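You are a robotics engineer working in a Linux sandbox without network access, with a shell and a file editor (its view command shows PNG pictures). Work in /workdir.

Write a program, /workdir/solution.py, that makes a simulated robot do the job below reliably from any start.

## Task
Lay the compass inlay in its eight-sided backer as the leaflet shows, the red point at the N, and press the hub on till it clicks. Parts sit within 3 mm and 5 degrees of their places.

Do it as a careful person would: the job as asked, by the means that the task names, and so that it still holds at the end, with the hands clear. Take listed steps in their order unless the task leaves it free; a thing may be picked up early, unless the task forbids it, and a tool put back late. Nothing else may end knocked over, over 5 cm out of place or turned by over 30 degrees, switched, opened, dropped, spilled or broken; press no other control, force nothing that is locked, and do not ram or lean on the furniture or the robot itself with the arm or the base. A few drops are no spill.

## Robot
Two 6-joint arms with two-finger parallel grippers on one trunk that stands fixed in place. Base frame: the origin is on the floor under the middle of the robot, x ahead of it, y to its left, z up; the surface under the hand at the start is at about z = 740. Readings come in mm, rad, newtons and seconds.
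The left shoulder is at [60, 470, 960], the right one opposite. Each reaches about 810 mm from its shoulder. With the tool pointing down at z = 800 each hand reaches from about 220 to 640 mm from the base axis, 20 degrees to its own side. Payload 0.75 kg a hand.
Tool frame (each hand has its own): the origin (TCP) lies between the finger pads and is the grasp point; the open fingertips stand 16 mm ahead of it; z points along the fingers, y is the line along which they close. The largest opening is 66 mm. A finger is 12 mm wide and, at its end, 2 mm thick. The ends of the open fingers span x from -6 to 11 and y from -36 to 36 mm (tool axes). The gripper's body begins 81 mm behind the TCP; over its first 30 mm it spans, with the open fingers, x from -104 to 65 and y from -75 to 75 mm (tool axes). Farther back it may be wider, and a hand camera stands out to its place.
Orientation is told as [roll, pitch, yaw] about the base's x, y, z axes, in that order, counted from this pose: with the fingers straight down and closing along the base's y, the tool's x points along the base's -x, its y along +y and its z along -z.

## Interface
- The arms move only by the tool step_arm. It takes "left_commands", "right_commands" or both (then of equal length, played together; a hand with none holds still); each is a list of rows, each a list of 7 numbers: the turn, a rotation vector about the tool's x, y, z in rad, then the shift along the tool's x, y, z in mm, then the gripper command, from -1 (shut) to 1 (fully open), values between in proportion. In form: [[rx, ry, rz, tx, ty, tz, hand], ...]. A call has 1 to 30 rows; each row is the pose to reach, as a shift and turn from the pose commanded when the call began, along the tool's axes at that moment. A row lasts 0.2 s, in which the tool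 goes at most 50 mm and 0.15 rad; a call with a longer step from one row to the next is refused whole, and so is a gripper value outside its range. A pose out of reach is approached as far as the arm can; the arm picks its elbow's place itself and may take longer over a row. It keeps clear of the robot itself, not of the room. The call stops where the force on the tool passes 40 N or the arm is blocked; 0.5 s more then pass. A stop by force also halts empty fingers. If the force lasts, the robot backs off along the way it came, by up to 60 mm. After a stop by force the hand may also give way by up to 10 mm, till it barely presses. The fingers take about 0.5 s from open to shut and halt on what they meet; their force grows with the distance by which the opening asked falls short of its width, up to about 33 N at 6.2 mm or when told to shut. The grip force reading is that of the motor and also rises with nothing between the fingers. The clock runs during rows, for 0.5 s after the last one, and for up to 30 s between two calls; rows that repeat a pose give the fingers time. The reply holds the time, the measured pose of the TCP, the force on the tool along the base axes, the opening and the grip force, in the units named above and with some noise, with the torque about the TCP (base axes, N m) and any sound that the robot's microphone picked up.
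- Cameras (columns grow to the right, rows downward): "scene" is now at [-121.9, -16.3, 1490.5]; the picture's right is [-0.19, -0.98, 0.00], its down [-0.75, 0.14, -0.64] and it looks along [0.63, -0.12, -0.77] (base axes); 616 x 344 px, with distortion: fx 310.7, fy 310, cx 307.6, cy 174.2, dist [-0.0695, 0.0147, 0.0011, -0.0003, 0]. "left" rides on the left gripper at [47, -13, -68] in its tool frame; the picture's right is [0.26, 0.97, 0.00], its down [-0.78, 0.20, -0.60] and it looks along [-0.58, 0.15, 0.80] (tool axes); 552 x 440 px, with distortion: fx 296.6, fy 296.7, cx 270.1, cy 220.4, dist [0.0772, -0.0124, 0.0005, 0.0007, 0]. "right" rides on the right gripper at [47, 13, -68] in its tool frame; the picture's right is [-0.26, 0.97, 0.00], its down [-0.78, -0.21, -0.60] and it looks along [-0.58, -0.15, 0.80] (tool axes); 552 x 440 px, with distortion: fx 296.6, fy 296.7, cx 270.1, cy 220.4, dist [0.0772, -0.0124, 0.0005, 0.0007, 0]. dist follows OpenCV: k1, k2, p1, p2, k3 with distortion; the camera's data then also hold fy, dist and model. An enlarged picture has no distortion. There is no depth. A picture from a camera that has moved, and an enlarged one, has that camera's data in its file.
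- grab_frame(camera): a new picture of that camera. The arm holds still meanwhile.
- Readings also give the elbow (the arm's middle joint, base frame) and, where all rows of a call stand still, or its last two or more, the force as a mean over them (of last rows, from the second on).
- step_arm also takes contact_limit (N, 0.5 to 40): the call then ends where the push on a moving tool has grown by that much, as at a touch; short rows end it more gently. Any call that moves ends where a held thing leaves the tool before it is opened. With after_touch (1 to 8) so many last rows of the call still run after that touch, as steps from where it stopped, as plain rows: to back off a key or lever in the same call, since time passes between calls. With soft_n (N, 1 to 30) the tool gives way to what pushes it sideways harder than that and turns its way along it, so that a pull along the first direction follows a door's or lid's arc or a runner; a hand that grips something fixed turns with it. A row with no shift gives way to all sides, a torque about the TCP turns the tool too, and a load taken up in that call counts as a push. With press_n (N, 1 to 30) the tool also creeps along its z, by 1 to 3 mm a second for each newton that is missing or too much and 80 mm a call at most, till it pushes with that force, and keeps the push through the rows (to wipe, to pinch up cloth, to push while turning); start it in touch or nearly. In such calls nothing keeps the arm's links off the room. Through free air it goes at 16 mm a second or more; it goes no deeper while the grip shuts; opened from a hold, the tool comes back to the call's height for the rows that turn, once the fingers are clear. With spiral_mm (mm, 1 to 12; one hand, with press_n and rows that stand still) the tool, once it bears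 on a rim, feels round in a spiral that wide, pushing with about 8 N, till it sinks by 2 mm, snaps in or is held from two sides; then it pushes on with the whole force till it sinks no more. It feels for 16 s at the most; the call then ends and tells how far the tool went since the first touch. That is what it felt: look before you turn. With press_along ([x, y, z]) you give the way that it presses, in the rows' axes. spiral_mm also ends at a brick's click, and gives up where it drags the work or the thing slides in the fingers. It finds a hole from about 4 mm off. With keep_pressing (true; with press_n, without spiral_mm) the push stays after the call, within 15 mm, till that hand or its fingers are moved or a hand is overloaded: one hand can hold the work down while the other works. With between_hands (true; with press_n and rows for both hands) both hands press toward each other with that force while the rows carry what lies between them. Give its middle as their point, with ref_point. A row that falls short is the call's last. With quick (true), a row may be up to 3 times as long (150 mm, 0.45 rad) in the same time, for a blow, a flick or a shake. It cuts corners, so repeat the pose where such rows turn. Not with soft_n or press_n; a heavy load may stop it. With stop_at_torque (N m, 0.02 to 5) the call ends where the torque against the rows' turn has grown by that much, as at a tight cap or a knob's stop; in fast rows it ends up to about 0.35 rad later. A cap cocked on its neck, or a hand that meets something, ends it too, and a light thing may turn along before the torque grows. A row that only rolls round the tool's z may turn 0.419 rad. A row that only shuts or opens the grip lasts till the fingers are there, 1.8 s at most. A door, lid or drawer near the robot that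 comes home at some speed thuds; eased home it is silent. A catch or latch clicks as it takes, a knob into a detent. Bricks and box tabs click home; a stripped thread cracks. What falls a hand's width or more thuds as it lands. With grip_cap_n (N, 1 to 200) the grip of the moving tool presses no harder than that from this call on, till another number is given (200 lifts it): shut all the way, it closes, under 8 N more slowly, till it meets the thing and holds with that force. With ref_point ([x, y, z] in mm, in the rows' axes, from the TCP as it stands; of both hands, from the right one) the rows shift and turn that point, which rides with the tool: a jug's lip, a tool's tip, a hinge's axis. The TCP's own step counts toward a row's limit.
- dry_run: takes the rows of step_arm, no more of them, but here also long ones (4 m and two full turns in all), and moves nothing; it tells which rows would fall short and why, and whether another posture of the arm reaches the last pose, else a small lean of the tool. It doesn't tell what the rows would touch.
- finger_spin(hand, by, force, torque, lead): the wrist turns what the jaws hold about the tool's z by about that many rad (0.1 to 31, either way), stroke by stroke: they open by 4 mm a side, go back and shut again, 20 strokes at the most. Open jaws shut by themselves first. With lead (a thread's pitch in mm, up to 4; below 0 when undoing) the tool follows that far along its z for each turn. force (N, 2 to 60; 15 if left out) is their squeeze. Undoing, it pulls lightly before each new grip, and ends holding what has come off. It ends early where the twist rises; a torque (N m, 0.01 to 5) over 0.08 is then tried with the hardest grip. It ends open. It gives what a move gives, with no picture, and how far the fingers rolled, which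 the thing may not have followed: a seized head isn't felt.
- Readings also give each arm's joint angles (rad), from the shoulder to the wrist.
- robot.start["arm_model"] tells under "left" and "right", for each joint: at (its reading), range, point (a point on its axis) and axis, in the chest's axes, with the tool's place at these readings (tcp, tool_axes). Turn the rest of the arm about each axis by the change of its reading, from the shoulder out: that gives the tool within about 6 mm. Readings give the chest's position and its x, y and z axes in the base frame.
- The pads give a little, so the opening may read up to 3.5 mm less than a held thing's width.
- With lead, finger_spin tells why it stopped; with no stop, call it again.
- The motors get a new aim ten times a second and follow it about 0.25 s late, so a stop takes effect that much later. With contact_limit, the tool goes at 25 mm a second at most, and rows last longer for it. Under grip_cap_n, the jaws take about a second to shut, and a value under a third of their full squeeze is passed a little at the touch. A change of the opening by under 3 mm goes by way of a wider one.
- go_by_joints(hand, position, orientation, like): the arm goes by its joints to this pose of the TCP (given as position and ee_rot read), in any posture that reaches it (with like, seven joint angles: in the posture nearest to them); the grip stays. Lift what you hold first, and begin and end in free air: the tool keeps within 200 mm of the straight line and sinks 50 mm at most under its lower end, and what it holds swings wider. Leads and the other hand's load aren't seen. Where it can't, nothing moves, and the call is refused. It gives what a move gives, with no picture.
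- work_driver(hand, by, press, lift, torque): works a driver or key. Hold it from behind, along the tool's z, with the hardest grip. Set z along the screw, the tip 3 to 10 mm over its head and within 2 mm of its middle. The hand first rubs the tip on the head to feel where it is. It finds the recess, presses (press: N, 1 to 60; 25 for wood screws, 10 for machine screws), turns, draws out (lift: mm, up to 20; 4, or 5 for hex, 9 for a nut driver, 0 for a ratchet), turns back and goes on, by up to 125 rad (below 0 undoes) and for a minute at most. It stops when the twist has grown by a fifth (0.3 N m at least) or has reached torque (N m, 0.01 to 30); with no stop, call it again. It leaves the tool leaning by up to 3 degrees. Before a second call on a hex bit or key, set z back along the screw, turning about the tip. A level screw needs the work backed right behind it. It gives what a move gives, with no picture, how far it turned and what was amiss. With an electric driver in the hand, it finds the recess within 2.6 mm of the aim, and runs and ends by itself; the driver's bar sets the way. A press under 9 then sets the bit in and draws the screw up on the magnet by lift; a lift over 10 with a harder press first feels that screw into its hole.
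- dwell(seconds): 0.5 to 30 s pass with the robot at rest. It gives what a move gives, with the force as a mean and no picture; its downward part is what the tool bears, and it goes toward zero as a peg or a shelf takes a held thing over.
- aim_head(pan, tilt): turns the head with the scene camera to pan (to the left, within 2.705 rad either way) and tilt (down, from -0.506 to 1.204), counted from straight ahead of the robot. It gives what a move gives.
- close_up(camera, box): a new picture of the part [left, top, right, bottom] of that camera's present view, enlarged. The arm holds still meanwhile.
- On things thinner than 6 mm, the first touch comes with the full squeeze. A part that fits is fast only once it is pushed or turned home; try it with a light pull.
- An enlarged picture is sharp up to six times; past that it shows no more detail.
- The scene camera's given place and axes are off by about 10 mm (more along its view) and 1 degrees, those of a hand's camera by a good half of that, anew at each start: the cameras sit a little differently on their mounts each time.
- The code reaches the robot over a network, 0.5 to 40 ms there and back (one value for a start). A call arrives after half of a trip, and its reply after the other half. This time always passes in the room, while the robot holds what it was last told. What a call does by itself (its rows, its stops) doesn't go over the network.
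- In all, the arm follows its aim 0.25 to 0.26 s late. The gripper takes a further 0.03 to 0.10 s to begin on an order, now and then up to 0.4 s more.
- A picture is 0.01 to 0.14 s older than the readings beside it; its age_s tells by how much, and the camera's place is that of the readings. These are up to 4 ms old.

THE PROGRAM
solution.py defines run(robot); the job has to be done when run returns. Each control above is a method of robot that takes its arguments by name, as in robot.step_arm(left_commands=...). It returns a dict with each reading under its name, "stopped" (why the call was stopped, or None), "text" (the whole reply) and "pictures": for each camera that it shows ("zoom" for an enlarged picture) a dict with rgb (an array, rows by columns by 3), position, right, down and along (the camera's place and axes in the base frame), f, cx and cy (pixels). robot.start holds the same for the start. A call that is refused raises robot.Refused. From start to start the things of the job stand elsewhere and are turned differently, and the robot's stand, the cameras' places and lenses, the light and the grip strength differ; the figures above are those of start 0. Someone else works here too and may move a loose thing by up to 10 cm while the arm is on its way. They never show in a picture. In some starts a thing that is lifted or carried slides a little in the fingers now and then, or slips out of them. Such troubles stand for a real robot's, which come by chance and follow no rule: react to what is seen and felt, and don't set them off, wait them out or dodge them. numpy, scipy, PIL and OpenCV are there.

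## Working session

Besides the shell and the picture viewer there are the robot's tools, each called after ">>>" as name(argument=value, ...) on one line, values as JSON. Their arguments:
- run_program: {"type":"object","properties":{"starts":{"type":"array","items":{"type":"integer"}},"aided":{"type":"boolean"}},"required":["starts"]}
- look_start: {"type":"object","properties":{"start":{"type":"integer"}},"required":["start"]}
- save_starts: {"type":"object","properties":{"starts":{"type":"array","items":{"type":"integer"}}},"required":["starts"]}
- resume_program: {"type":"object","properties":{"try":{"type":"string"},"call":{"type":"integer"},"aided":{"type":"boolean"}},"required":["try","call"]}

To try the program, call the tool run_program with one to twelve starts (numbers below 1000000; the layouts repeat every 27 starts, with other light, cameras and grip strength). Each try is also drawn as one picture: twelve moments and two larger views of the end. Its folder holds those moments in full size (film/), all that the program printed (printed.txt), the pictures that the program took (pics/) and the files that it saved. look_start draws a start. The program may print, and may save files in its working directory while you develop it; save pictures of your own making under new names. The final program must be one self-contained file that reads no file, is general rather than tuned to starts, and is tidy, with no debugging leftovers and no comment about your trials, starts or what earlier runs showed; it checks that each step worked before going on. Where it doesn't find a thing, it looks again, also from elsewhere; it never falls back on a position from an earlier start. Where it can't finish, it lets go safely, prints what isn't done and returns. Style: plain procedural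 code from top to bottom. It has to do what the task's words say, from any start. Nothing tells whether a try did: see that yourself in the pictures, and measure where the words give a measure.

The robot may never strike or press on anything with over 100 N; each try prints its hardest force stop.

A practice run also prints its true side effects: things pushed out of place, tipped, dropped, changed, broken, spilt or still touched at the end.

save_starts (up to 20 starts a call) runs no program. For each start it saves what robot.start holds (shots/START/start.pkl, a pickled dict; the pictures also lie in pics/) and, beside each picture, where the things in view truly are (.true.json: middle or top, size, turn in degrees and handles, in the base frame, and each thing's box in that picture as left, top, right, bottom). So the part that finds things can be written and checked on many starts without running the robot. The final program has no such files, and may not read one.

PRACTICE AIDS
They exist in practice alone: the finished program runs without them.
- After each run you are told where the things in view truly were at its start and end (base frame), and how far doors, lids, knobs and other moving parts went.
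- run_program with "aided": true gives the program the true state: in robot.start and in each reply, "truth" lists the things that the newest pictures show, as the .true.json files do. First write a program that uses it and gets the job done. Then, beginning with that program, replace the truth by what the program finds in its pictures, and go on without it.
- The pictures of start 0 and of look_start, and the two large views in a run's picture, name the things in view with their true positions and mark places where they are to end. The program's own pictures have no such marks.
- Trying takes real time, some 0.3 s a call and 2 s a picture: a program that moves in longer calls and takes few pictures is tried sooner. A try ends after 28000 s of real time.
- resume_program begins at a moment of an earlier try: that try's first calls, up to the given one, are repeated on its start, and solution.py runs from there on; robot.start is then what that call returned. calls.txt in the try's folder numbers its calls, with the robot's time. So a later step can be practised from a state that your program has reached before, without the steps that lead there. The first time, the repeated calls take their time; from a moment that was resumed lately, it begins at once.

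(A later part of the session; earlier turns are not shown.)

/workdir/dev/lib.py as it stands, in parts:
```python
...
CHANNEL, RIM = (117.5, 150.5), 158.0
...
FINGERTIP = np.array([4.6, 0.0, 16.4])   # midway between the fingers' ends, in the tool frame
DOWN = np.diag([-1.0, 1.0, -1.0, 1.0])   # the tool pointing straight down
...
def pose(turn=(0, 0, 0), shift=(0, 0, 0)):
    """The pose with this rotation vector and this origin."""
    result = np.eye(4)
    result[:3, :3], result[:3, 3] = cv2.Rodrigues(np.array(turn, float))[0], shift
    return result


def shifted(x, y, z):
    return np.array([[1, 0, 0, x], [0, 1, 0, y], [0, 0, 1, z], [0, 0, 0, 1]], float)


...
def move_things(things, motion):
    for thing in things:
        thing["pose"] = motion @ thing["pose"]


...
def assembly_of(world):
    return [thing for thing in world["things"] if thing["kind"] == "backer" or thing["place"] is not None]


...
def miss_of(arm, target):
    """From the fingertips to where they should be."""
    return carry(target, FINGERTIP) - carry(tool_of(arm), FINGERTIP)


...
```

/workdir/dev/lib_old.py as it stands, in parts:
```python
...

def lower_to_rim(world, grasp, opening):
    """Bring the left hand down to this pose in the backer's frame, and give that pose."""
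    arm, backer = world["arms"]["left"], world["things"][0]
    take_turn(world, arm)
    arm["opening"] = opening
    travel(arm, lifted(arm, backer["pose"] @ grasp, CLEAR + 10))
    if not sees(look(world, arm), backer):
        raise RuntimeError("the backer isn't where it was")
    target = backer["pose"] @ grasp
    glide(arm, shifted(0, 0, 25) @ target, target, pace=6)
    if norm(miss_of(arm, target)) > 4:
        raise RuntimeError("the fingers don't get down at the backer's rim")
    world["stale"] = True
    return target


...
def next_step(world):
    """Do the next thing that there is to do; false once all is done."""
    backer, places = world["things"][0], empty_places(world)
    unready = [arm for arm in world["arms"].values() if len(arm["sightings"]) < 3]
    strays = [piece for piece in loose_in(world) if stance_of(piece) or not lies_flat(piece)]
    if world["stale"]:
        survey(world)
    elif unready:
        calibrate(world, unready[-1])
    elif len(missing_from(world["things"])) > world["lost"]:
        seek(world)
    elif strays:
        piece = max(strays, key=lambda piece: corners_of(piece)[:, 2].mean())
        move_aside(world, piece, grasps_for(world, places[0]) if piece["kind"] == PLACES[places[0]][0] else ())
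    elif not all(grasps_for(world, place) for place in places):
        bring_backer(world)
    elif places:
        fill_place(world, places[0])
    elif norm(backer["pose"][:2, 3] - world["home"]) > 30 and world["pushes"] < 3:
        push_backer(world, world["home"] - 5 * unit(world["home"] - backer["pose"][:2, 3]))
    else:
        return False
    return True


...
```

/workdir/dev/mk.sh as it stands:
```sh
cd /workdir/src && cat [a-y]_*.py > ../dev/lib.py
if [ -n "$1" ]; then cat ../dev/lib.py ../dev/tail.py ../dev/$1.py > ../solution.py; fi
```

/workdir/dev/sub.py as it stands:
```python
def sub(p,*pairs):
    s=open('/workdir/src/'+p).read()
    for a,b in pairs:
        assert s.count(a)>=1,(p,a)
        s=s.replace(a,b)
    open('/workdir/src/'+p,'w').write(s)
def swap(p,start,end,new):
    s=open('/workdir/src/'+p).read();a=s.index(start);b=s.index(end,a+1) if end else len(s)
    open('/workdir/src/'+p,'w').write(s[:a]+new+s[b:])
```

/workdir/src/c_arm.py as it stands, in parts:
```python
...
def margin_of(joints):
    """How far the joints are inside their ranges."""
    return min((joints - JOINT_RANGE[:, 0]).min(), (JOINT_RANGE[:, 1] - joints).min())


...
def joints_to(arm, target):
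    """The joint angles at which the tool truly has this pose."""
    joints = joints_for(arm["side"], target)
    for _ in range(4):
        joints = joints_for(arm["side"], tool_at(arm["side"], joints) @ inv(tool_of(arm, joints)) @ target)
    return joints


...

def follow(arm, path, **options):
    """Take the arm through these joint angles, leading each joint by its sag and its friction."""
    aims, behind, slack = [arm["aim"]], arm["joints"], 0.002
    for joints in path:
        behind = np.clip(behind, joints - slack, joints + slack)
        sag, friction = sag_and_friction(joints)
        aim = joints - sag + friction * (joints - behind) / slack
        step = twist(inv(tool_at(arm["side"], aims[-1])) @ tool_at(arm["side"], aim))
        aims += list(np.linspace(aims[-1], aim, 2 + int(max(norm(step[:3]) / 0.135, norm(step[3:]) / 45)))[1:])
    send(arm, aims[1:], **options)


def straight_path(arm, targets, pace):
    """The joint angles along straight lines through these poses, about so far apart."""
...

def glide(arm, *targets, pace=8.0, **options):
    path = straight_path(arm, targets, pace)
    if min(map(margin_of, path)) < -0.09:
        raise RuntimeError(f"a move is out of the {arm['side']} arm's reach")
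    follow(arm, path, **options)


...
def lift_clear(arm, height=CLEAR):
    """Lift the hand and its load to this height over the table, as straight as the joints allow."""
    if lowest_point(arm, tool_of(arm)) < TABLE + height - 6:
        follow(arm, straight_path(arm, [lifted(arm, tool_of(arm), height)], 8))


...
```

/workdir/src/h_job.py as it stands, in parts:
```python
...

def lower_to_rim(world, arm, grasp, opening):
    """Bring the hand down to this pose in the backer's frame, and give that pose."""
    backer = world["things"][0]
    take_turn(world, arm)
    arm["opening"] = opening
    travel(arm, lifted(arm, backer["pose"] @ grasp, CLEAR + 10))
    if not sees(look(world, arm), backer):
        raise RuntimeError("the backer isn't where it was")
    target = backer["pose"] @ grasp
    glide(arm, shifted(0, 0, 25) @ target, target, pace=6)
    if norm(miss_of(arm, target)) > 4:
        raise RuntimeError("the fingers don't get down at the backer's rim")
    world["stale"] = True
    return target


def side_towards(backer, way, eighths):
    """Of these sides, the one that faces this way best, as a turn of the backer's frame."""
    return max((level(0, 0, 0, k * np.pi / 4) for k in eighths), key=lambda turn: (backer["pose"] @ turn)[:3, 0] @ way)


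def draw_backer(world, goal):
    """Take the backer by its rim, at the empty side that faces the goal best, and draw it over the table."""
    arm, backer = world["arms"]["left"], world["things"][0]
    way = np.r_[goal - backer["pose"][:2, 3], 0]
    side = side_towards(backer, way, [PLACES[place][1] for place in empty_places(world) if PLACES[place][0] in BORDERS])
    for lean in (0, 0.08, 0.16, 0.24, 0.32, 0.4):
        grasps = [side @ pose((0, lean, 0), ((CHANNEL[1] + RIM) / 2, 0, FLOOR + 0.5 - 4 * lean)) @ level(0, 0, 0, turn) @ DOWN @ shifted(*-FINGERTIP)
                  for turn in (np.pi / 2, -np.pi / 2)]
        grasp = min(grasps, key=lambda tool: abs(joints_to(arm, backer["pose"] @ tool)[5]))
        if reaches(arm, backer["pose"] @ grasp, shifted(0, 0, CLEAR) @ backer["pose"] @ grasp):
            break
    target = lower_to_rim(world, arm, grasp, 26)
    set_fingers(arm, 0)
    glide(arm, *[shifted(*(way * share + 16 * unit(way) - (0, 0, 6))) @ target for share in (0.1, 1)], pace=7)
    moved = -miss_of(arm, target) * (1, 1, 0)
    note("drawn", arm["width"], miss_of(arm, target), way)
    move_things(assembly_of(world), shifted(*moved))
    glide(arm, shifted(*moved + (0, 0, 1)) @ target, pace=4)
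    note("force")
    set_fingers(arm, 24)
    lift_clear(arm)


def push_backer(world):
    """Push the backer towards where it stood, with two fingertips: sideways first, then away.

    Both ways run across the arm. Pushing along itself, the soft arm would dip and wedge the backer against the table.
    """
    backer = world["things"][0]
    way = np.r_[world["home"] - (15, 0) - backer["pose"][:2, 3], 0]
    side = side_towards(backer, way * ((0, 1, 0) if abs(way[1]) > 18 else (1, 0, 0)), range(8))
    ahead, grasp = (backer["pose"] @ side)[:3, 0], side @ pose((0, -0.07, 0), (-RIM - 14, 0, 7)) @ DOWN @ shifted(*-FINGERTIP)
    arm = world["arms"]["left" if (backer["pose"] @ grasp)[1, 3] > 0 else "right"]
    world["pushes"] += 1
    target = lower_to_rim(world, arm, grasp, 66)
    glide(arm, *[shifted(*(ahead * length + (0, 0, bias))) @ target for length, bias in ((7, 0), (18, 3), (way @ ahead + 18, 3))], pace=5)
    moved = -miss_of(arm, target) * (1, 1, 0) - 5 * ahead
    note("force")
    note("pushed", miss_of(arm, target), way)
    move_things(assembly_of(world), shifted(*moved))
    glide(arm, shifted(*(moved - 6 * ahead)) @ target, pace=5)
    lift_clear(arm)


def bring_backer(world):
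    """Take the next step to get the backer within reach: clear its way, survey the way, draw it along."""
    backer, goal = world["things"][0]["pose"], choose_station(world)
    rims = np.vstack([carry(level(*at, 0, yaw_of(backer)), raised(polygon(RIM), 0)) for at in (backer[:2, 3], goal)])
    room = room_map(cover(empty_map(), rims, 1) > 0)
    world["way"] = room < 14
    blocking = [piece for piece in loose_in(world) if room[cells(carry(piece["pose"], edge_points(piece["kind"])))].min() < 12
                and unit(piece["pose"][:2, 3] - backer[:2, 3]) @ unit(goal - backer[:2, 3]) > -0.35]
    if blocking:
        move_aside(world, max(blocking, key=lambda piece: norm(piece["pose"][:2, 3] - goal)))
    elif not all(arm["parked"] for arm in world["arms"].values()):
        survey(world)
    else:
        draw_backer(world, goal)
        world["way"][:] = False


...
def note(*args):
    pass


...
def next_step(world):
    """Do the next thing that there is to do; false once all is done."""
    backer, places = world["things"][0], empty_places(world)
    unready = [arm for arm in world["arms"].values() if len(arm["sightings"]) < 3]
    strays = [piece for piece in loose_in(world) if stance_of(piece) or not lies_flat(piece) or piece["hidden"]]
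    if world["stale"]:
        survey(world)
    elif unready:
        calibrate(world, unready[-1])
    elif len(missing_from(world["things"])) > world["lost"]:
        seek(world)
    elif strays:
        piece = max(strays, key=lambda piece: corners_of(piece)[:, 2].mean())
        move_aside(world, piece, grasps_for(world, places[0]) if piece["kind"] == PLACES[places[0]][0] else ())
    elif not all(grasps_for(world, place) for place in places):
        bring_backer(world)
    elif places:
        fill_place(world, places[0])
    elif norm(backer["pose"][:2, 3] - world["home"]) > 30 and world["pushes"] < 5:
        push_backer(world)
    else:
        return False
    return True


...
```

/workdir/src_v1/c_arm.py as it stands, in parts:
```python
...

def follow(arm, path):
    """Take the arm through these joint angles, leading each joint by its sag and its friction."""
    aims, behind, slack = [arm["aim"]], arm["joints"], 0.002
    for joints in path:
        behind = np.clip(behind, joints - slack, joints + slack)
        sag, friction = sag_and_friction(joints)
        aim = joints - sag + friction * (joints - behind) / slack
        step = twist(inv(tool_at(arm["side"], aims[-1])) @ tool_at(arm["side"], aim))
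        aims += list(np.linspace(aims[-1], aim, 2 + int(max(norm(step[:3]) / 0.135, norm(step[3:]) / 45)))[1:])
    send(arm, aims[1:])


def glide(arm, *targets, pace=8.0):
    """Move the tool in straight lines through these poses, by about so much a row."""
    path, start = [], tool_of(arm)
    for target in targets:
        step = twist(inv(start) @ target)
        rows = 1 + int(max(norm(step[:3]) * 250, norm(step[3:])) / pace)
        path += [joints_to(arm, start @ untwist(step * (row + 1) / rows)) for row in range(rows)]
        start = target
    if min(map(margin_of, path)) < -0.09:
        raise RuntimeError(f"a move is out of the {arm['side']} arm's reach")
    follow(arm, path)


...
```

>>> resume_program(try="022_start11", call=578)

```text
start 11: the program ran to its end; ended at 1468 s after 25 calls; force stops 0; side effects: none; picture: runs/030_start11/film.png
truly, at the start (base frame, mm): north point middle [604.0, 205.0, 751.0], turned -104.0 degrees; long point middle [624.0, 284.0, 751.0], turned -91.0 degrees; long point middle [742.0, 403.0, 751.0], turned 129.0 degrees; long point middle [558.0, 449.0, 751.0], turned 102.0 degrees; short point middle [496.0, 224.0, 751.0], turned -79.0 degrees; short point middle [498.0, 275.0, 751.0], turned -88.0 degrees; short point middle [615.0, 361.0, 751.0], turned -122.0 degrees; short point middle [459.0, 389.0, 751.0], turned 157.0 degrees; brown border piece middle [318.0, 48.0, 751.0], turned 123.0 degrees; orange border piece middle [674.0, -274.0, 751.0], turned -11.0 degrees; brown border piece middle [320.0, -228.0, 751.0], turned 150.0 degrees; orange border piece middle [615.0, -469.0, 751.0], turned 22.0 degrees; brown border piece middle [469.0, -277.0, 751.0], turned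 141.0 degrees; orange border piece middle [667.0, -207.0, 751.0], turned 176.0 degrees; brown border piece middle [668.0, -354.0, 751.0], turned -3.0 degrees; orange border piece middle [394.0, -397.0, 751.0], turned 4.0 degrees
truly, at the end (base frame, mm): north point middle [608.0, 39.0, 763.0], turned -90.0 degrees; long point middle [474.0, 39.0, 763.0], turned 90.0 degrees; long point middle [542.0, -27.0, 763.0], turned 180.0 degrees; long point middle [542.0, 106.0, 763.0], turned 0.0 degrees; short point middle [502.0, 0.0, 763.0], turned 135.0 degrees; short point middle [581.0, 78.0, 763.0], turned -45.0 degrees; short point middle [581.0, 0.0, 763.0], turned -135.0 degrees; short point middle [502.0, 78.0, 763.0], turned 45.0 degrees; brown border piece middle [676.0, 40.0, 763.0], turned -90.0 degrees; orange border piece middle [447.0, -54.0, 763.0], turned 135.0 degrees; brown border piece middle [542.0, 173.0, 763.0], turned 0.0 degrees; orange border piece middle [637.0, -56.0, 763.0], turned -135.0 degrees; brown border piece middle [408.0, 40.0, 763.0], turned 90.0 degrees; orange border piece middle [636.0, 134.0, 763.0], turned -45.0 degrees; brown border piece middle [540.0, -95.0, 763.0], turned 180.0 degrees; orange border piece middle [447.0, 134.0, 763.0], turned 45.0 degrees
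```

```bash
cd /workdir; d=$(ls -d runs/*_start11 | tail -1); echo $d; cut -c1-260 $d/log.txt | tail -28
```

```text
runs/030_start11
[589] survey 18 backer [401 197   0  -1] missing [] strays [] 8s
[592]   look l found 1  off [ 0.1  0.1 -0. ] [-0.1  0.1 -0. ]
[594] 27.0 moved 3.1 side 0.0 up -3.3 F [-18.5  18.3  16.7] t 1447.0
[595] 57.0 moved 37.9 side -0.1 up 1.5 F [-12.6  12.1   2.8] t 1449.5
[596] 87.0 moved 68.0 side 0.4 up 1.7 F [-12.   12.1   3.2] t 1452.0
[597] 117.0 moved 100.9 side 1.1 up 1.3 F [-12.   11.6   4.9] t 1454.6
[598] 147.0 moved 131.2 side 1.5 up 0.8 F [-12.   12.1   3.1] t 1457.2
[599] 177.0 moved 161.3 side 3.0 up 0.4 F [-11.6  10.5   1.3] t 1459.7
[600] 207.0 moved 192.8 side 2.5 up 0.7 F [-10.1   9.9   2.7] t 1462.2
[601] 237.0 moved 223.1 side 3.0 up 0.7 F [-11.7  11.6   1.8] t 1464.8
[603] lifted 59.445935514866164
```

```bash
cd /workdir; python3 - <<'E'
import sys;sys.path.insert(0,'dev')
from sub import *
sub('h_job.py',('''def lower_to_rim(world, arm, grasp, opening):
    """Bring the hand down to this pose in the backer's frame, and give that pose."""
    backer = world["things"][0]
''','''def lower_to_rim(world, grasp, opening):
    """Bring the left hand down to this pose in the backer's frame, and give that pose."""
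    arm, backer = world["arms"]["left"], world["things"][0]
'''),('lower_to_rim(world, arm, grasp, 26)','lower_to_rim(world, grasp, 26)'),('world["pushes"] < 5','world["pushes"] < 3'),
('world["home"]) > 30','world["home"]) > 40'))
sub('c_arm.py',('def glide(arm, *targets, pace=8.0, **options):','def glide(arm, *targets, pace=8.0):'),('    follow(arm, path, **options)','    follow(arm, path)'))
swap('h_job.py','def push_backer','def bring_backer','''def push_backer(world):
    """Push the backer with two fingertips to a little short of where it stood, at the side that faces away from there."""
    arm, backer = world["arms"]["left"], world["things"][0]
    way = np.r_[world["home"] - (12, 0) - backer["pose"][:2, 3], 0]
    side = side_towards(backer, way, range(8))
    ahead, across = (backer["pose"] @ side)[:3, :2].T
    slant = ahead + np.clip((way @ across) / (way @ ahead), -0.15, 0.15) * across
    world["pushes"] += 1
    target = lower_to_rim(world, side @ pose((0, -0.07, 0), (-RIM - 14, 0, 5)) @ DOWN @ shifted(*-FINGERTIP), 66)
    path = [joints_to(arm, shifted(*slant * length) @ target) for length in np.r_[0:36:1.5, 36:way @ ahead + 20:3]]
    for first in range(0, len(path), 12):
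        if margin_of(path[first:first + 12][-1]) < -0.09 or miss_of(arm, target)[2] < -8:
            break
        follow(arm, path[first:first + 12], press_n=5)   # or the soft arm would dip, and wedge the backer against the table
        note("force")
    moved = -miss_of(arm, target) * (1, 1, 0) - 5 * ahead
    note("pushed", miss_of(arm, target), way)
    move_things(assembly_of(world), shifted(*moved))
    follow(arm, straight_path(arm, [shifted(*moved - 6 * ahead + (0, 0, 3)) @ target], 5))
    lift_clear(arm)


''')
E
sh dev/mk.sh main_push
```

```text
(no output)
```

>>> resume_program(try="022_start11", call=578)

```text
start 11: the program ran to its end; ended at 1480 s after 37 calls; force stops 0; side effects: none; picture: runs/031_start11/film.png
truly, at the start (base frame, mm): north point middle [604.0, 205.0, 751.0], turned -104.0 degrees; long point middle [624.0, 284.0, 751.0], turned -91.0 degrees; long point middle [742.0, 403.0, 751.0], turned 129.0 degrees; long point middle [558.0, 449.0, 751.0], turned 102.0 degrees; short point middle [496.0, 224.0, 751.0], turned -79.0 degrees; short point middle [498.0, 275.0, 751.0], turned -88.0 degrees; short point middle [615.0, 361.0, 751.0], turned -122.0 degrees; short point middle [459.0, 389.0, 751.0], turned 157.0 degrees; brown border piece middle [318.0, 48.0, 751.0], turned 123.0 degrees; orange border piece middle [674.0, -274.0, 751.0], turned -11.0 degrees; brown border piece middle [320.0, -228.0, 751.0], turned 150.0 degrees; orange border piece middle [615.0, -469.0, 751.0], turned 22.0 degrees; brown border piece middle [469.0, -277.0, 751.0], turned 141.0 degrees; orange border piece middle [667.0, -207.0, 751.0], turned 176.0 degrees; brown border piece middle [668.0, -354.0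, 751.0], turned -3.0 degrees; orange border piece middle [394.0, -397.0, 751.0], turned 4.0 degrees
truly, at the end (base frame, mm): north point middle [628.0, 11.0, 763.0], turned -89.0 degrees; long point middle [494.0, 10.0, 763.0], turned 91.0 degrees; long point middle [563.0, -56.0, 763.0], turned -179.0 degrees; long point middle [560.0, 78.0, 763.0], turned 1.0 degrees; short point middle [523.0, -29.0, 763.0], turned 136.0 degrees; short point middle [600.0, 51.0, 763.0], turned -44.0 degrees; short point middle [601.0, -28.0, 763.0], turned -134.0 degrees; short point middle [521.0, 49.0, 763.0], turned 46.0 degrees; brown border piece middle [695.0, 14.0, 763.0], turned -89.0 degrees; orange border piece middle [468.0, -84.0, 763.0], turned 136.0 degrees; brown border piece middle [559.0, 145.0, 763.0], turned 1.0 degrees; orange border piece middle [659.0, -82.0, 763.0], turned -134.0 degrees; brown border piece middle [427.0, 9.0, 763.0], turned 91.0 degrees; orange border piece middle [653.0, 107.0, 763.0], turned -44.0 degrees; brown border piece middle [562.0, -123.0, 763.0], turned -179.0 degrees; orange border piece middle [465.0, 104.0, 763.0], turned 46.0 degrees
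```

```bash
cd /workdir; d=$(ls -d runs/*_start11 | tail -1); echo $d; cut -c1-160 $d/log.txt | tail -28
```

```text
runs/031_start11
[578] text taken
[589] survey 18 backer [401 197   0  -1] missing [] strays [] 9s
[589] home [575.8   3.9]
[592]   look l found 1  off [ 0.1  0.1 -0. ] [-0.1  0.1 -0. ]
[594]   F [-9.3, 10.7, 6.0] [1.1, -0.5, -0.9]
[595]   F [-13.2, 13.6, 7.4] [-0.2, -0.6, 0.9]
[596]   F [-13.6, 14.1, 7.9] [-0.2, 0.4, 0.1]
[597]   F [-11.9, 10.9, 3.5] [0.3, -0.1, 0.2]
[598]   F [-10.6, 11.5, 2.1] [0.7, 0.1, 0.3]
[599]   F [-11.8, 12.3, 1.7] [-0.5, 0.9, 0.1]
[600]   F [-11.0, 11.4, 4.0] [0.7, -0.3, 0.7]
[601]   F [-12.3, 13.5, 2.6] [-1.2, -0.7, -0.1]
[602]   F [-12.8, 13.7, 3.4] [0.1, 0.5, -0.2]
[602]   pushed [-169.9  193.7   -0.7] [ 163.2 -193.1    0. ]
[615] survey 18 backer [575  14   0   1] missing [] strays [] 82s
```

```bash
cd /workdir; sh dev/mk.sh main0; python3 -m pyflakes dev/lib.py 2>&1 | head; python3 -c "import ast;ast.parse(open('solution.py').read())"; cat dev/stat.py
```

```text
python3.13: No module named pyflakes
import sys,re,glob,numpy as np
np.set_printoptions(suppress=True,precision=1,linewidth=200)
O=[];I=[];C=[];M=[];H=[];R=[]
for f in sorted(glob.glob(f'/workdir/runs/{sys.argv[1]}_start*/log.txt')):
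    kind=None;n=0
    for l in open(f):
        num=lambda t:np.array([float(x) for x in re.findall(r'-?\d+\.?\d*(?:e-?\d+)?',t)])
        b=l.split(']',1)[1] if l.startswith('[') else ''
        if b.startswith(' pick'): kind=b.split()[2];n=0
        if b.startswith('   over'): O.append(num(b)[:6]);n+=1;last=num(b)[:6]
        if b.startswith('   over') and n>1: R.append((f.split('/')[-2],l.split(']')[0][1:],kind))
        if b.startswith('   in'): I.append(num(b)[:9])
        if b.startswith('   check'): C.append(np.r_[num(b)[:6]])
        if b.startswith('   miss'): M.append(num(b))
        if b.startswith('   held'): H.append((num(b).max(),len(num(b)),kind,f.split('/')[-2],l.split(']')[0][1:]))
for n,A in (('over',O),('in',I),('check',C),('miss',M)):
    A=np.array(A);print(n,len(A),'\n  mean',A.mean(0),'sd',A.std(0),'\n  min',A.min(0),'max',A.max(0))
print('retries',R);print('held',len(H),sorted(h for h in H if h[2]!='hub')[:6])
```

>>> run_program(starts=[13,17,9,10,14,15])

```text
start 13: the program ran to its end; ended at 1651 s after 644 calls; force stops 1, the hardest at 40 N; side effects: none; picture: runs/032_start13/film.png
truly, at the start (base frame, mm): north point middle [622.0, 96.0, 751.0], turned -90.0 degrees; long point middle [687.0, 189.0, 751.0], turned -76.0 degrees; long point middle [630.0, 291.0, 751.0], turned 91.0 degrees; long point middle [665.0, 404.0, 751.0], turned 97.0 degrees; short point middle [482.0, 108.0, 751.0], turned -78.0 degrees; short point middle [571.0, 204.0, 751.0], turned -69.0 degrees; short point middle [456.0, 189.0, 751.0], turned 30.0 degrees; short point middle [407.0, 332.0, 751.0], turned 104.0 degrees; brown border piece middle [460.0, -316.0, 751.0], turned 6.0 degrees; orange border piece middle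 [619.0, -369.0, 751.0], turned -2.0 degrees; brown border piece middle [320.0, -417.0, 751.0], turned -21.0 degrees; orange border piece middle [681.0, -556.0, 751.0], turned 57.0 degrees; brown border piece middle [466.0, -378.0, 751.0], turned -6.0 degrees; orange border piece middle [603.0, -299.0, 751.0], turned 10.0 degrees; brown border piece middle [511.0, -484.0, 751.0], turned 11.0 degrees; orange border piece middle [295.0, -291.0, 751.0], turned -68.0 degrees
truly, at the end (base frame, mm): north point middle [641.0, -90.0, 763.0], turned -92.0 degrees; long point middle [573.0, -154.0, 763.0], turned 178.0 degrees; long point middle [577.0, -20.0, 763.0], turned -2.0 degrees; long point middle [507.0, -85.0, 763.0], turned 88.0 degrees; short point middle [612.0, -127.0, 763.0], turned -137.0 degrees; short point middle [537.0, -46.0, 763.0], turned 43.0 degrees; short point middle [615.0, -49.0, 763.0], turned -47.0 degrees; short point middle [534.0, -125.0, 763.0], turned 133.0 degrees; brown border piece middle [708.0, -91.0, 763.0], turned -92.0 degrees; orange border piece middle [476.0, -178.0, 763.0], turned 133.0 degrees; brown border piece middle [579.0, 46.0, 763.0], turned -2.0 degrees; orange border piece middle [667.0, -184.0, 763.0], turned -137.0 degrees; brown border piece middle [441.0, -82.0, 763.0], turned 88.0 degrees; orange border piece middle [483.0, 11.0, 763.0], turned 43.0 degrees; brown border piece middle [569.0, -221.0, 763.0], turned 178.0 degrees; orange border piece middle [671.0, 5.0, 763.0], turned -47.0 degrees
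Trouble: the north piece isn't where it was
Trouble: stopped in row 4 (left hand): the force on the tool passed its limit at 40 N (the readings are from after the stop)
The inlay is laid and the hub has clicked on; the backer stands 18 mm from where it stood.

start 17: the program ran to its end; ended at 1521 s after 599 calls; force stops 0; side effects: none; picture: runs/032_start17/film.png
truly, at the start (base frame, mm): north point middle [653.0, 196.0, 751.0], turned -92.0 degrees; long point middle [707.0, 277.0, 751.0], turned -98.0 degrees; long point middle [686.0, 335.0, 751.0], turned -94.0 degrees; long point middle [505.0, 473.0, 751.0], turned -124.0 degrees; short point middle [485.0, 227.0, 751.0], turned 115.0 degrees; short point middle [573.0, 251.0, 751.0], turned 90.0 degrees; short point middle [415.0, 245.0, 751.0], turned 2.0 degrees; short point middle [410.0, 375.0, 751.0], turned 70.0 degrees; brown border piece middle [314.0, -13.0, 751.0], turned -92.0 degrees; orange border piece middle [553.0, -202.0, 751.0], turned -179.0 degrees; brown border piece middle [527.0, -344.0, 751.0], turned -6.0 degrees; orange border piece middle [577.0, -422.0, 751.0], turned 168.0 degrees; brown border piece middle [345.0, -163.0, 751.0], turned 100.0 degrees; orange border piece middle [485.0, -273.0, 751.0], turned 169.0 degrees; brown border piece middle [705.0, -334.0, 751.0], turned 105.0 degrees; orange border piece middle [398.0, -456.0, 751.0], turned -110.0 degrees
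truly, at the end (base frame, mm): north point middle [631.0, 9.0, 763.0], turned -89.0 degrees; long point middle [566.0, -57.0, 763.0], turned -180.0 degrees; long point middle [498.0, 8.0, 763.0], turned 91.0 degrees; long point middle [564.0, 76.0, 763.0], turned 1.0 degrees; short point middle [526.0, -31.0, 763.0], turned 136.0 degrees; short point middle [604.0, -29.0, 763.0], turned -134.0 degrees; short point middle [604.0, 49.0, 763.0], turned -44.0 degrees; short point middle [525.0, 48.0, 763.0], turned 46.0 degrees; brown border piece middle [699.0, 11.0, 763.0], turned -89.0 degrees; orange border piece middle [658.0, 105.0, 763.0], turned -44.0 degrees; brown border piece middle [431.0, 8.0, 763.0], turned 90.0 degrees; orange border piece middle [662.0, -84.0, 763.0], turned -134.0 degrees; brown border piece middle [563.0, 143.0, 763.0], turned 1.0 degrees; orange border piece middle [470.0, 103.0, 763.0], turned 46.0 degrees; brown border piece middle [565.0, -125.0, 763.0], turned -180.0 degrees; orange border piece middle [471.0, -85.0, 763.0], turned 136.0 degrees
The inlay is laid and the hub has clicked on; the backer stands 9 mm from where it stood.

start 9: the program ran to its end; ended at 1913 s after 789 calls; force stops 0; side effects: none; picture: runs/032_start9/film.png
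truly, at the start (base frame, mm): north point middle [613.0, 211.0, 751.0], turned -75.0 degrees; long point middle [737.0, 249.0, 751.0], turned -96.0 degrees; long point middle [740.0, 355.0, 751.0], turned -110.0 degrees; long point middle [488.0, 478.0, 751.0], turned 66.0 degrees; short point middle [474.0, 214.0, 751.0], turned 112.0 degrees; short point middle [501.0, 287.0, 751.0], turned -85.0 degrees; short point middle [566.0, 386.0, 751.0], turned -77.0 degrees; short point middle [464.0, 352.0, 751.0], turned 45.0 degrees; brown border piece middle [306.0, 94.0, 751.0], turned 77.0 degrees; orange border piece middle [632.0, -272.0, 751.0], turned -6.0 degrees; brown border piece middle [514.0, -276.0, 751.0], turned 77.0 degrees; orange border piece middle [727.0, -402.0, 751.0], turned -4.0 degrees; brown border piece middle [387.0, -343.0, 751.0], turned -6.0 degrees; orange border piece middle [638.0, -206.0, 751.0], turned -9.0 degrees; brown border piece middle [636.0, -337.0, 751.0], turned -7.0 degrees; orange border piece middle [497.0, -432.0, 751.0], turned -4.0 degrees
truly, at the end (base frame, mm): north point middle [628.0, 7.0, 763.0], turned -90.0 degrees; long point middle [562.0, -59.0, 763.0], turned 180.0 degrees; long point middle [495.0, 8.0, 763.0], turned 90.0 degrees; long point middle [562.0, 75.0, 763.0], turned 0.0 degrees; short point middle [601.0, -32.0, 763.0], turned -135.0 degrees; short point middle [523.0, 47.0, 763.0], turned 45.0 degrees; short point middle [523.0, -32.0, 763.0], turned 135.0 degrees; short point middle [602.0, 47.0, 763.0], turned -45.0 degrees; brown border piece middle [696.0, 8.0, 763.0], turned -90.0 degrees; orange border piece middle [468.0, 102.0, 763.0], turned 45.0 degrees; brown border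 piece middle [562.0, 141.0, 763.0], turned 0.0 degrees; orange border piece middle [657.0, -87.0, 763.0], turned -135.0 degrees; brown border piece middle [428.0, 9.0, 763.0], turned 90.0 degrees; orange border piece middle [656.0, 102.0, 763.0], turned -45.0 degrees; brown border piece middle [481.0, -196.0, 751.0], turned -180.0 degrees; orange border piece middle [466.0, -86.0, 763.0], turned 135.0 degrees
Trouble: a move is out of the left arm's reach
Trouble: a move is out of the left arm's reach
Trouble: a move is out of the left arm's reach
Trouble: a move is out of the left arm's reach
Trouble: a move is out of the left arm's reach
Trouble: a move is out of the left arm's reach
Trouble: a move is out of the left arm's reach
Trouble: a move is out of the left arm's reach
Trouble: a move is out of the left arm's reach
Trouble: a move is out of the left arm's reach
Not done: brown

start 10: the program ran to its end; ended at 1481 s after 571 calls; force stops 0; side effects: none; picture: runs/032_start10/film.png
truly, at the start (base frame, mm): north point middle [624.0, 265.0, 751.0], turned -87.0 degrees; long point middle [629.0, 330.0, 751.0], turned -93.0 degrees; long point middle [624.0, 395.0, 751.0], turned -87.0 degrees; long point middle [625.0, 545.0, 751.0], turned 111.0 degrees; short point middle [469.0, 249.0, 751.0], turned 119.0 degrees; short point middle [498.0, 325.0, 751.0], turned -88.0 degrees; short point middle [493.0, 385.0, 751.0], turned -92.0 degrees; short point middle [519.0, 482.0, 751.0], turned -163.0 degrees; brown border piece middle [503.0, -239.0, 751.0], turned 127.0 degrees; orange border piece middle [632.0, -229.0, 751.0], turned -1.0 degrees; brown border piece middle [675.0, -434.0, 751.0], turned -160.0 degrees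; orange border piece middle [632.0, -361.0, 751.0], turned -1.0 degrees; brown border piece middle [367.0, -257.0, 751.0], turned 164.0 degrees; orange border piece middle [492.0, -341.0, 751.0], turned -4.0 degrees; brown border piece middle [632.0, -295.0, 751.0], turned 1.0 degrees; orange border piece middle [417.0, -402.0, 751.0], turned 11.0 degrees
truly, at the end (base frame, mm): north point middle [623.0, 54.0, 763.0], turned -90.0 degrees; long point middle [490.0, 55.0, 763.0], turned 90.0 degrees; long point middle [557.0, 122.0, 763.0], turned 0.0 degrees; long point middle [557.0, -12.0, 763.0], turned 180.0 degrees; short point middle [596.0, 94.0, 763.0], turned -45.0 degrees; short point middle [518.0, 15.0, 763.0], turned 135.0 degrees; short point middle [518.0, 94.0, 763.0], turned 45.0 degrees; short point middle [596.0, 16.0, 763.0], turned -135.0 degrees; brown border piece middle [557.0, 189.0, 763.0], turned 0.0 degrees; orange border piece middle [651.0, 150.0, 763.0], turned -45.0 degrees; brown border piece middle [556.0, -79.0, 763.0], turned 180.0 degrees; orange border piece middle [652.0, -40.0, 763.0], turned -135.0 degrees; brown border piece middle [691.0, 56.0, 763.0], turned -90.0 degrees; orange border piece middle [463.0, 150.0, 763.0], turned 45.0 degrees; brown border piece middle [424.0, 56.0, 763.0], turned 90.0 degrees; orange border piece middle [462.0, -39.0, 763.0], turned 135.0 degrees
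Trouble: the north piece isn't where it was
The inlay is laid and the hub has clicked on; the backer stands 7 mm from where it stood.

start 14: the program ran to its end; ended at 1455 s after 566 calls; force stops 0; side effects: none; picture: runs/032_start14/film.png
truly, at the start (base frame, mm): north point middle [577.0, 207.0, 751.0], turned -90.0 degrees; long point middle [721.0, 246.0, 751.0], turned -83.0 degrees; long point middle [709.0, 362.0, 751.0], turned -106.0 degrees; long point middle [626.0, 498.0, 751.0], turned -124.0 degrees; short point middle [410.0, 230.0, 751.0], turned 156.0 degrees; short point middle [545.0, 256.0, 751.0], turned -84.0 degrees; short point middle [585.0, 350.0, 751.0], turned 41.0 degrees; short point middle [406.0, 421.0, 751.0], turned 56.0 degrees; brown border piece middle [321.0, 17.0, 751.0], turned 79.0 degrees; orange border piece middle [662.0, -280.0, 751.0], turned 176.0 degrees; brown border piece middle [361.0, -346.0, 751.0], turned 3.0 degrees; orange border piece middle [751.0, -421.0, 751.0], turned 5.0 degrees; brown border piece middle [398.0, -235.0, 751.0], turned 22.0 degrees; orange border piece middle [649.0, -218.0, 751.0], turned 7.0 degrees; brown border piece middle [584.0, -343.0, 751.0], turned -7.0 degrees; orange border piece middle [554.0, -417.0, 751.0], turned -13.0 degrees
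truly, at the end (base frame, mm): north point middle [627.0, 6.0, 763.0], turned -90.0 degrees; long point middle [561.0, -60.0, 763.0], turned 180.0 degrees; long point middle [493.0, 6.0, 763.0], turned 90.0 degrees; long point middle [560.0, 74.0, 763.0], turned 0.0 degrees; short point middle [521.0, -33.0, 763.0], turned 135.0 degrees; short point middle [521.0, 46.0, 763.0], turned 45.0 degrees; short point middle [599.0, -33.0, 763.0], turned -135.0 degrees; short point middle [600.0, 46.0, 763.0], turned -45.0 degrees; brown border piece middle [694.0, 7.0, 763.0], turned -90.0 degrees; orange border piece middle [466.0, 101.0, 763.0], turned 45.0 degrees; brown border piece middle [426.0, 7.0, 763.0], turned 90.0 degrees; orange border piece middle [656.0, -88.0, 763.0], turned -135.0 degrees; brown border piece middle [560.0, 140.0, 763.0], turned 0.0 degrees; orange border piece middle [654.0, 101.0, 763.0], turned -45.0 degrees; brown border piece middle [559.0, -128.0, 763.0], turned 180.0 degrees; orange border piece middle [465.0, -87.0, 763.0], turned 135.0 degrees
The inlay is laid and the hub has clicked on; the backer stands 6 mm from where it stood.

start 15: the program ran to its end; ended at 1538 s after 612 calls; force stops 0; side effects: none; picture: runs/032_start15/film.png
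truly, at the start (base frame, mm): north point middle [633.0, 211.0, 751.0], turned -114.0 degrees; long point middle [650.0, 286.0, 751.0], turned -97.0 degrees; long point middle [662.0, 347.0, 751.0], turned -85.0 degrees; long point middle [609.0, 509.0, 751.0], turned -97.0 degrees; short point middle [426.0, 222.0, 751.0], turned 103.0 degrees; short point middle [422.0, 278.0, 751.0], turned -85.0 degrees; short point middle [437.0, 351.0, 751.0], turned -69.0 degrees; short point middle [482.0, 442.0, 751.0], turned 65.0 degrees; brown border piece middle [301.0, -23.0, 751.0], turned -109.0 degrees; orange border piece middle [562.0, -277.0, 751.0], turned 10.0 degrees; brown border piece middle [399.0, -424.0, 751.0], turned 133.0 degrees; orange border piece middle [625.0, -415.0, 751.0], turned -13.0 degrees; brown border piece middle [441.0, -288.0, 751.0], turned -66.0 degrees; orange border piece middle [572.0, -201.0, 751.0], turned 7.0 degrees; brown border piece middle [648.0, -339.0, 751.0], turned 3.0 degrees; orange border piece middle [299.0, -169.0, 751.0], turned -105.0 degrees
truly, at the end (base frame, mm): north point middle [630.0, 9.0, 763.0], turned -90.0 degrees; long point middle [564.0, -57.0, 763.0], turned 180.0 degrees; long point middle [496.0, 9.0, 763.0], turned 90.0 degrees; long point middle [563.0, 77.0, 763.0], turned 0.0 degrees; short point middle [602.0, -30.0, 763.0], turned -135.0 degrees; short point middle [524.0, 48.0, 763.0], turned 45.0 degrees; short point middle [603.0, 49.0, 763.0], turned -45.0 degrees; short point middle [524.0, -30.0, 763.0], turned 135.0 degrees; brown border piece middle [697.0, 10.0, 763.0], turned -90.0 degrees; orange border piece middle [468.0, -84.0, 763.0], turned 135.0 degrees; brown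 border piece middle [430.0, 10.0, 763.0], turned 90.0 degrees; orange border piece middle [659.0, -85.0, 763.0], turned -135.0 degrees; brown border piece middle [563.0, 143.0, 763.0], turned 0.0 degrees; orange border piece middle [469.0, 104.0, 763.0], turned 45.0 degrees; brown border piece middle [562.0, -125.0, 763.0], turned 180.0 degrees; orange border piece middle [657.0, 104.0, 763.0], turned -45.0 degrees
Trouble: stopped in row 17 (left hand): the held thing left the tool
Trouble: the brown piece isn't where it was
The inlay is laid and the hub has clicked on; the backer stands 9 mm from where it stood.
```

```bash
cd /workdir; grep -n "checkpoint 17" runs/032_start9/log.txt; awk '/checkpoint 16/{f=1} f' runs/032_start9/log.txt | grep -v "  held \[" | cut -c1-170 | head -50; echo; grep -B8 -A6 "force on the tool" runs/032_start13/log.txt | cut -c1-170 | head -40
```

```text
338:[565] == checkpoint 17 1198s
[538] == checkpoint 16 1161s
[549] survey 18 backer [403 202   0  -1] missing [] strays [] 1171s
[549] pick l hub [317 560   0 -45] lean [ 0. -0.] at [ 0.   0.  21.5] open 59.0
[549]   route 2.0 20.0 [69.1  0. ]
[552]   look l found 2  off [0.2 0.1 0. ] [-0.   0.1  0.4]
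[553]   miss [2.3 1.8 0. ]
[555]   w 36.4 of 37.4
[558]   look l found 1  off [ 0.  -0.  -0.1] [ 0.3 -0.3  0.1] held True w 36.4 chg [-0.   0.  -0.   0.4  0.3 -0.2]
[559]   over [ 0.2  0.1  0.  -0.8  0.8 13.7] F [1.2, 0.3, 1.4]
[560]   in [ 0.1 -0.  -0.1 -0.   0.2  1.7] F [1.0, 0.0, 1.2]
[561] REPLY step_arm None ['heard: snap']
[561]   in [ 0.1 -0.  -0.1  0.8 -0.4 -0.7] F [-3.0, 2.3, 13.4]
[565]   look l found 1  off [-0.   0.2  0. ] [ 0.1 -0.  -0. ]
[565]   check 0.02 -0.83 [-0.3  0. ] [  0.7 133. ]
[565] == checkpoint 17 1198s
[576] survey 18 backer [403 202   0  -1] missing [] strays [] 1206s
[579]   look l found 1  off [0.1 0.1 0. ] [-0.1  0.3  0.3]
[581]   F [-10.6, 10.4, 6.7] [0.7, 0.5, -1.0]
[582]   F [-12.8, 14.1, 5.2] [-0.2, 0.2, 0.7]
[583]   F [-10.2, 10.6, 4.4] [0.2, -0.1, -0.2]
[584]   F [-10.9, 11.7, 4.1] [0.4, -0.4, -0.7]
[585]   F [-10.5, 9.8, -1.9] [0.3, 0.6, 0.3]
[586]   F [-12.3, 13.3, 6.2] [-0.2, -0.8, -0.6]
[587]   F [-9.6, 10.3, -1.0] [0.9, 0.0, 0.2]
[588]   F [-10.7, 12.7, 3.1] [1.0, 0.7, 0.2]
[589]   F [-11.7, 12.2, 3.5] [-0.2, 0.1, 0.1]
[589]   pushed [-175.3  200.9   -0.8] [ 167.4 -199.5    0. ]
[602] survey 17 backer [582  10   0   0] missing ['brown'] strays [] 1282s
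[602]   route 8.0 20.0 [  0.1  96.4  59.2 115.8 186.9 196.6 174.7   0. ]
[605]   look r found 1  off [ 0.4 -0.3 -0. ] [-0.2 -0.5 -0.3]
[605] seek []
[605] pick r brown [ 581 -124   16  -90] lean [0. 0.] at [ -0.  -18.    9.6] open 54.0
[608]   look r found 2  off [ 0.3  0.5 -0. ] [-0.1 -0.  -0.6]
[609]   miss [-0.1  0.6 -1.4]
[611]   w 31.0 of 31.8
[612]   look r found 1  off [-0.  -0.3 -0. ] [-0.  -0.4  0.4] held True w 31.0 chg [-0.5  0.1 -0.3  0.6 -0.2 -1.1]
[612]   put [ 502. -196.] -90.0 0.0
[628] survey 18 backer [582   9   0   0] missing [] strays [] 1333s
[628] slide [406. 208.]
[628]   route 2.0 20.0 [22.5  0. ]
[632]   look l found 1  off [-0.   0.5  0.2] [-0.1  0.2  0.9]
[632] !! TROUBLE a move is out of the left arm's reach
[645] survey 18 backer [582   9   0   0] missing [] strays [] 1354s
[645] slide [406. 208.]
[645]   route 2.0 20.0 [25.7  0. ]
[649]   look l found 1  off [-0.1  0.5  0.2] [-0.  -0.   0.8]
[649] !! TROUBLE a move is out of the left arm's reach
[662] survey 18 backer [582   9   0   0] missing [] strays [] 1375s
[662] slide [406. 208.]
[662]   route 2.0 20.0 [24.  0.]

[582]   in [ 0.1  0.1 -0.1  0.1  0.4 -0.3] F [-3.4, 3.4, 13.9]
[586]   look l found 1  off [ 0.1 -0.1  0. ] [-0.  -0.1 -0.1]
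[586]   check -0.01 -0.5 [-0.3 -0. ] [  0.8 138. ]
[586] == checkpoint 17 1308s
[597] survey 18 backer [384 179   0  -4] missing [] strays [] 1319s
[600]   look l found 1  off [-0. -0.  0.] [-0.1  0.3  0.2]
[602]   F [-10.1, 12.5, 11.6] [0.0, 0.2, 0.1]
[603]   F [-11.1, 12.8, 8.1] [0.7, 0.0, -0.2]
[604] REPLY step_arm stopped in row 4 (left hand): the force on the tool passed its limit at 40 N (the readings are from after the stop); the commanded pose is now the me
[604] !! TROUBLE stopped in row 4 (left hand): the force on the tool passed its limit at 40 N (the readings are from after the stop); the commanded pose is now the measur
[617] survey 18 backer [392 170   0  -4] missing [] strays [] 1344s
[617]   route 8.0 20.0 [  0.6 175.4 152.2  29.1  59.2 292.2 310.    0. ]
[620]   look l found 1  off [-0.   0.2  0. ] [-0.3  0.5  1. ]
[622]   F [-8.9, 10.5, 3.6] [0.2, 0.6, 0.7]
[623]   F [-11.9, 14.1, 9.4] [-0.1, 0.9, -0.7]
[624]   F [-11.6, 13.9, 11.3] [-0.3, 0.7, -0.4]
```

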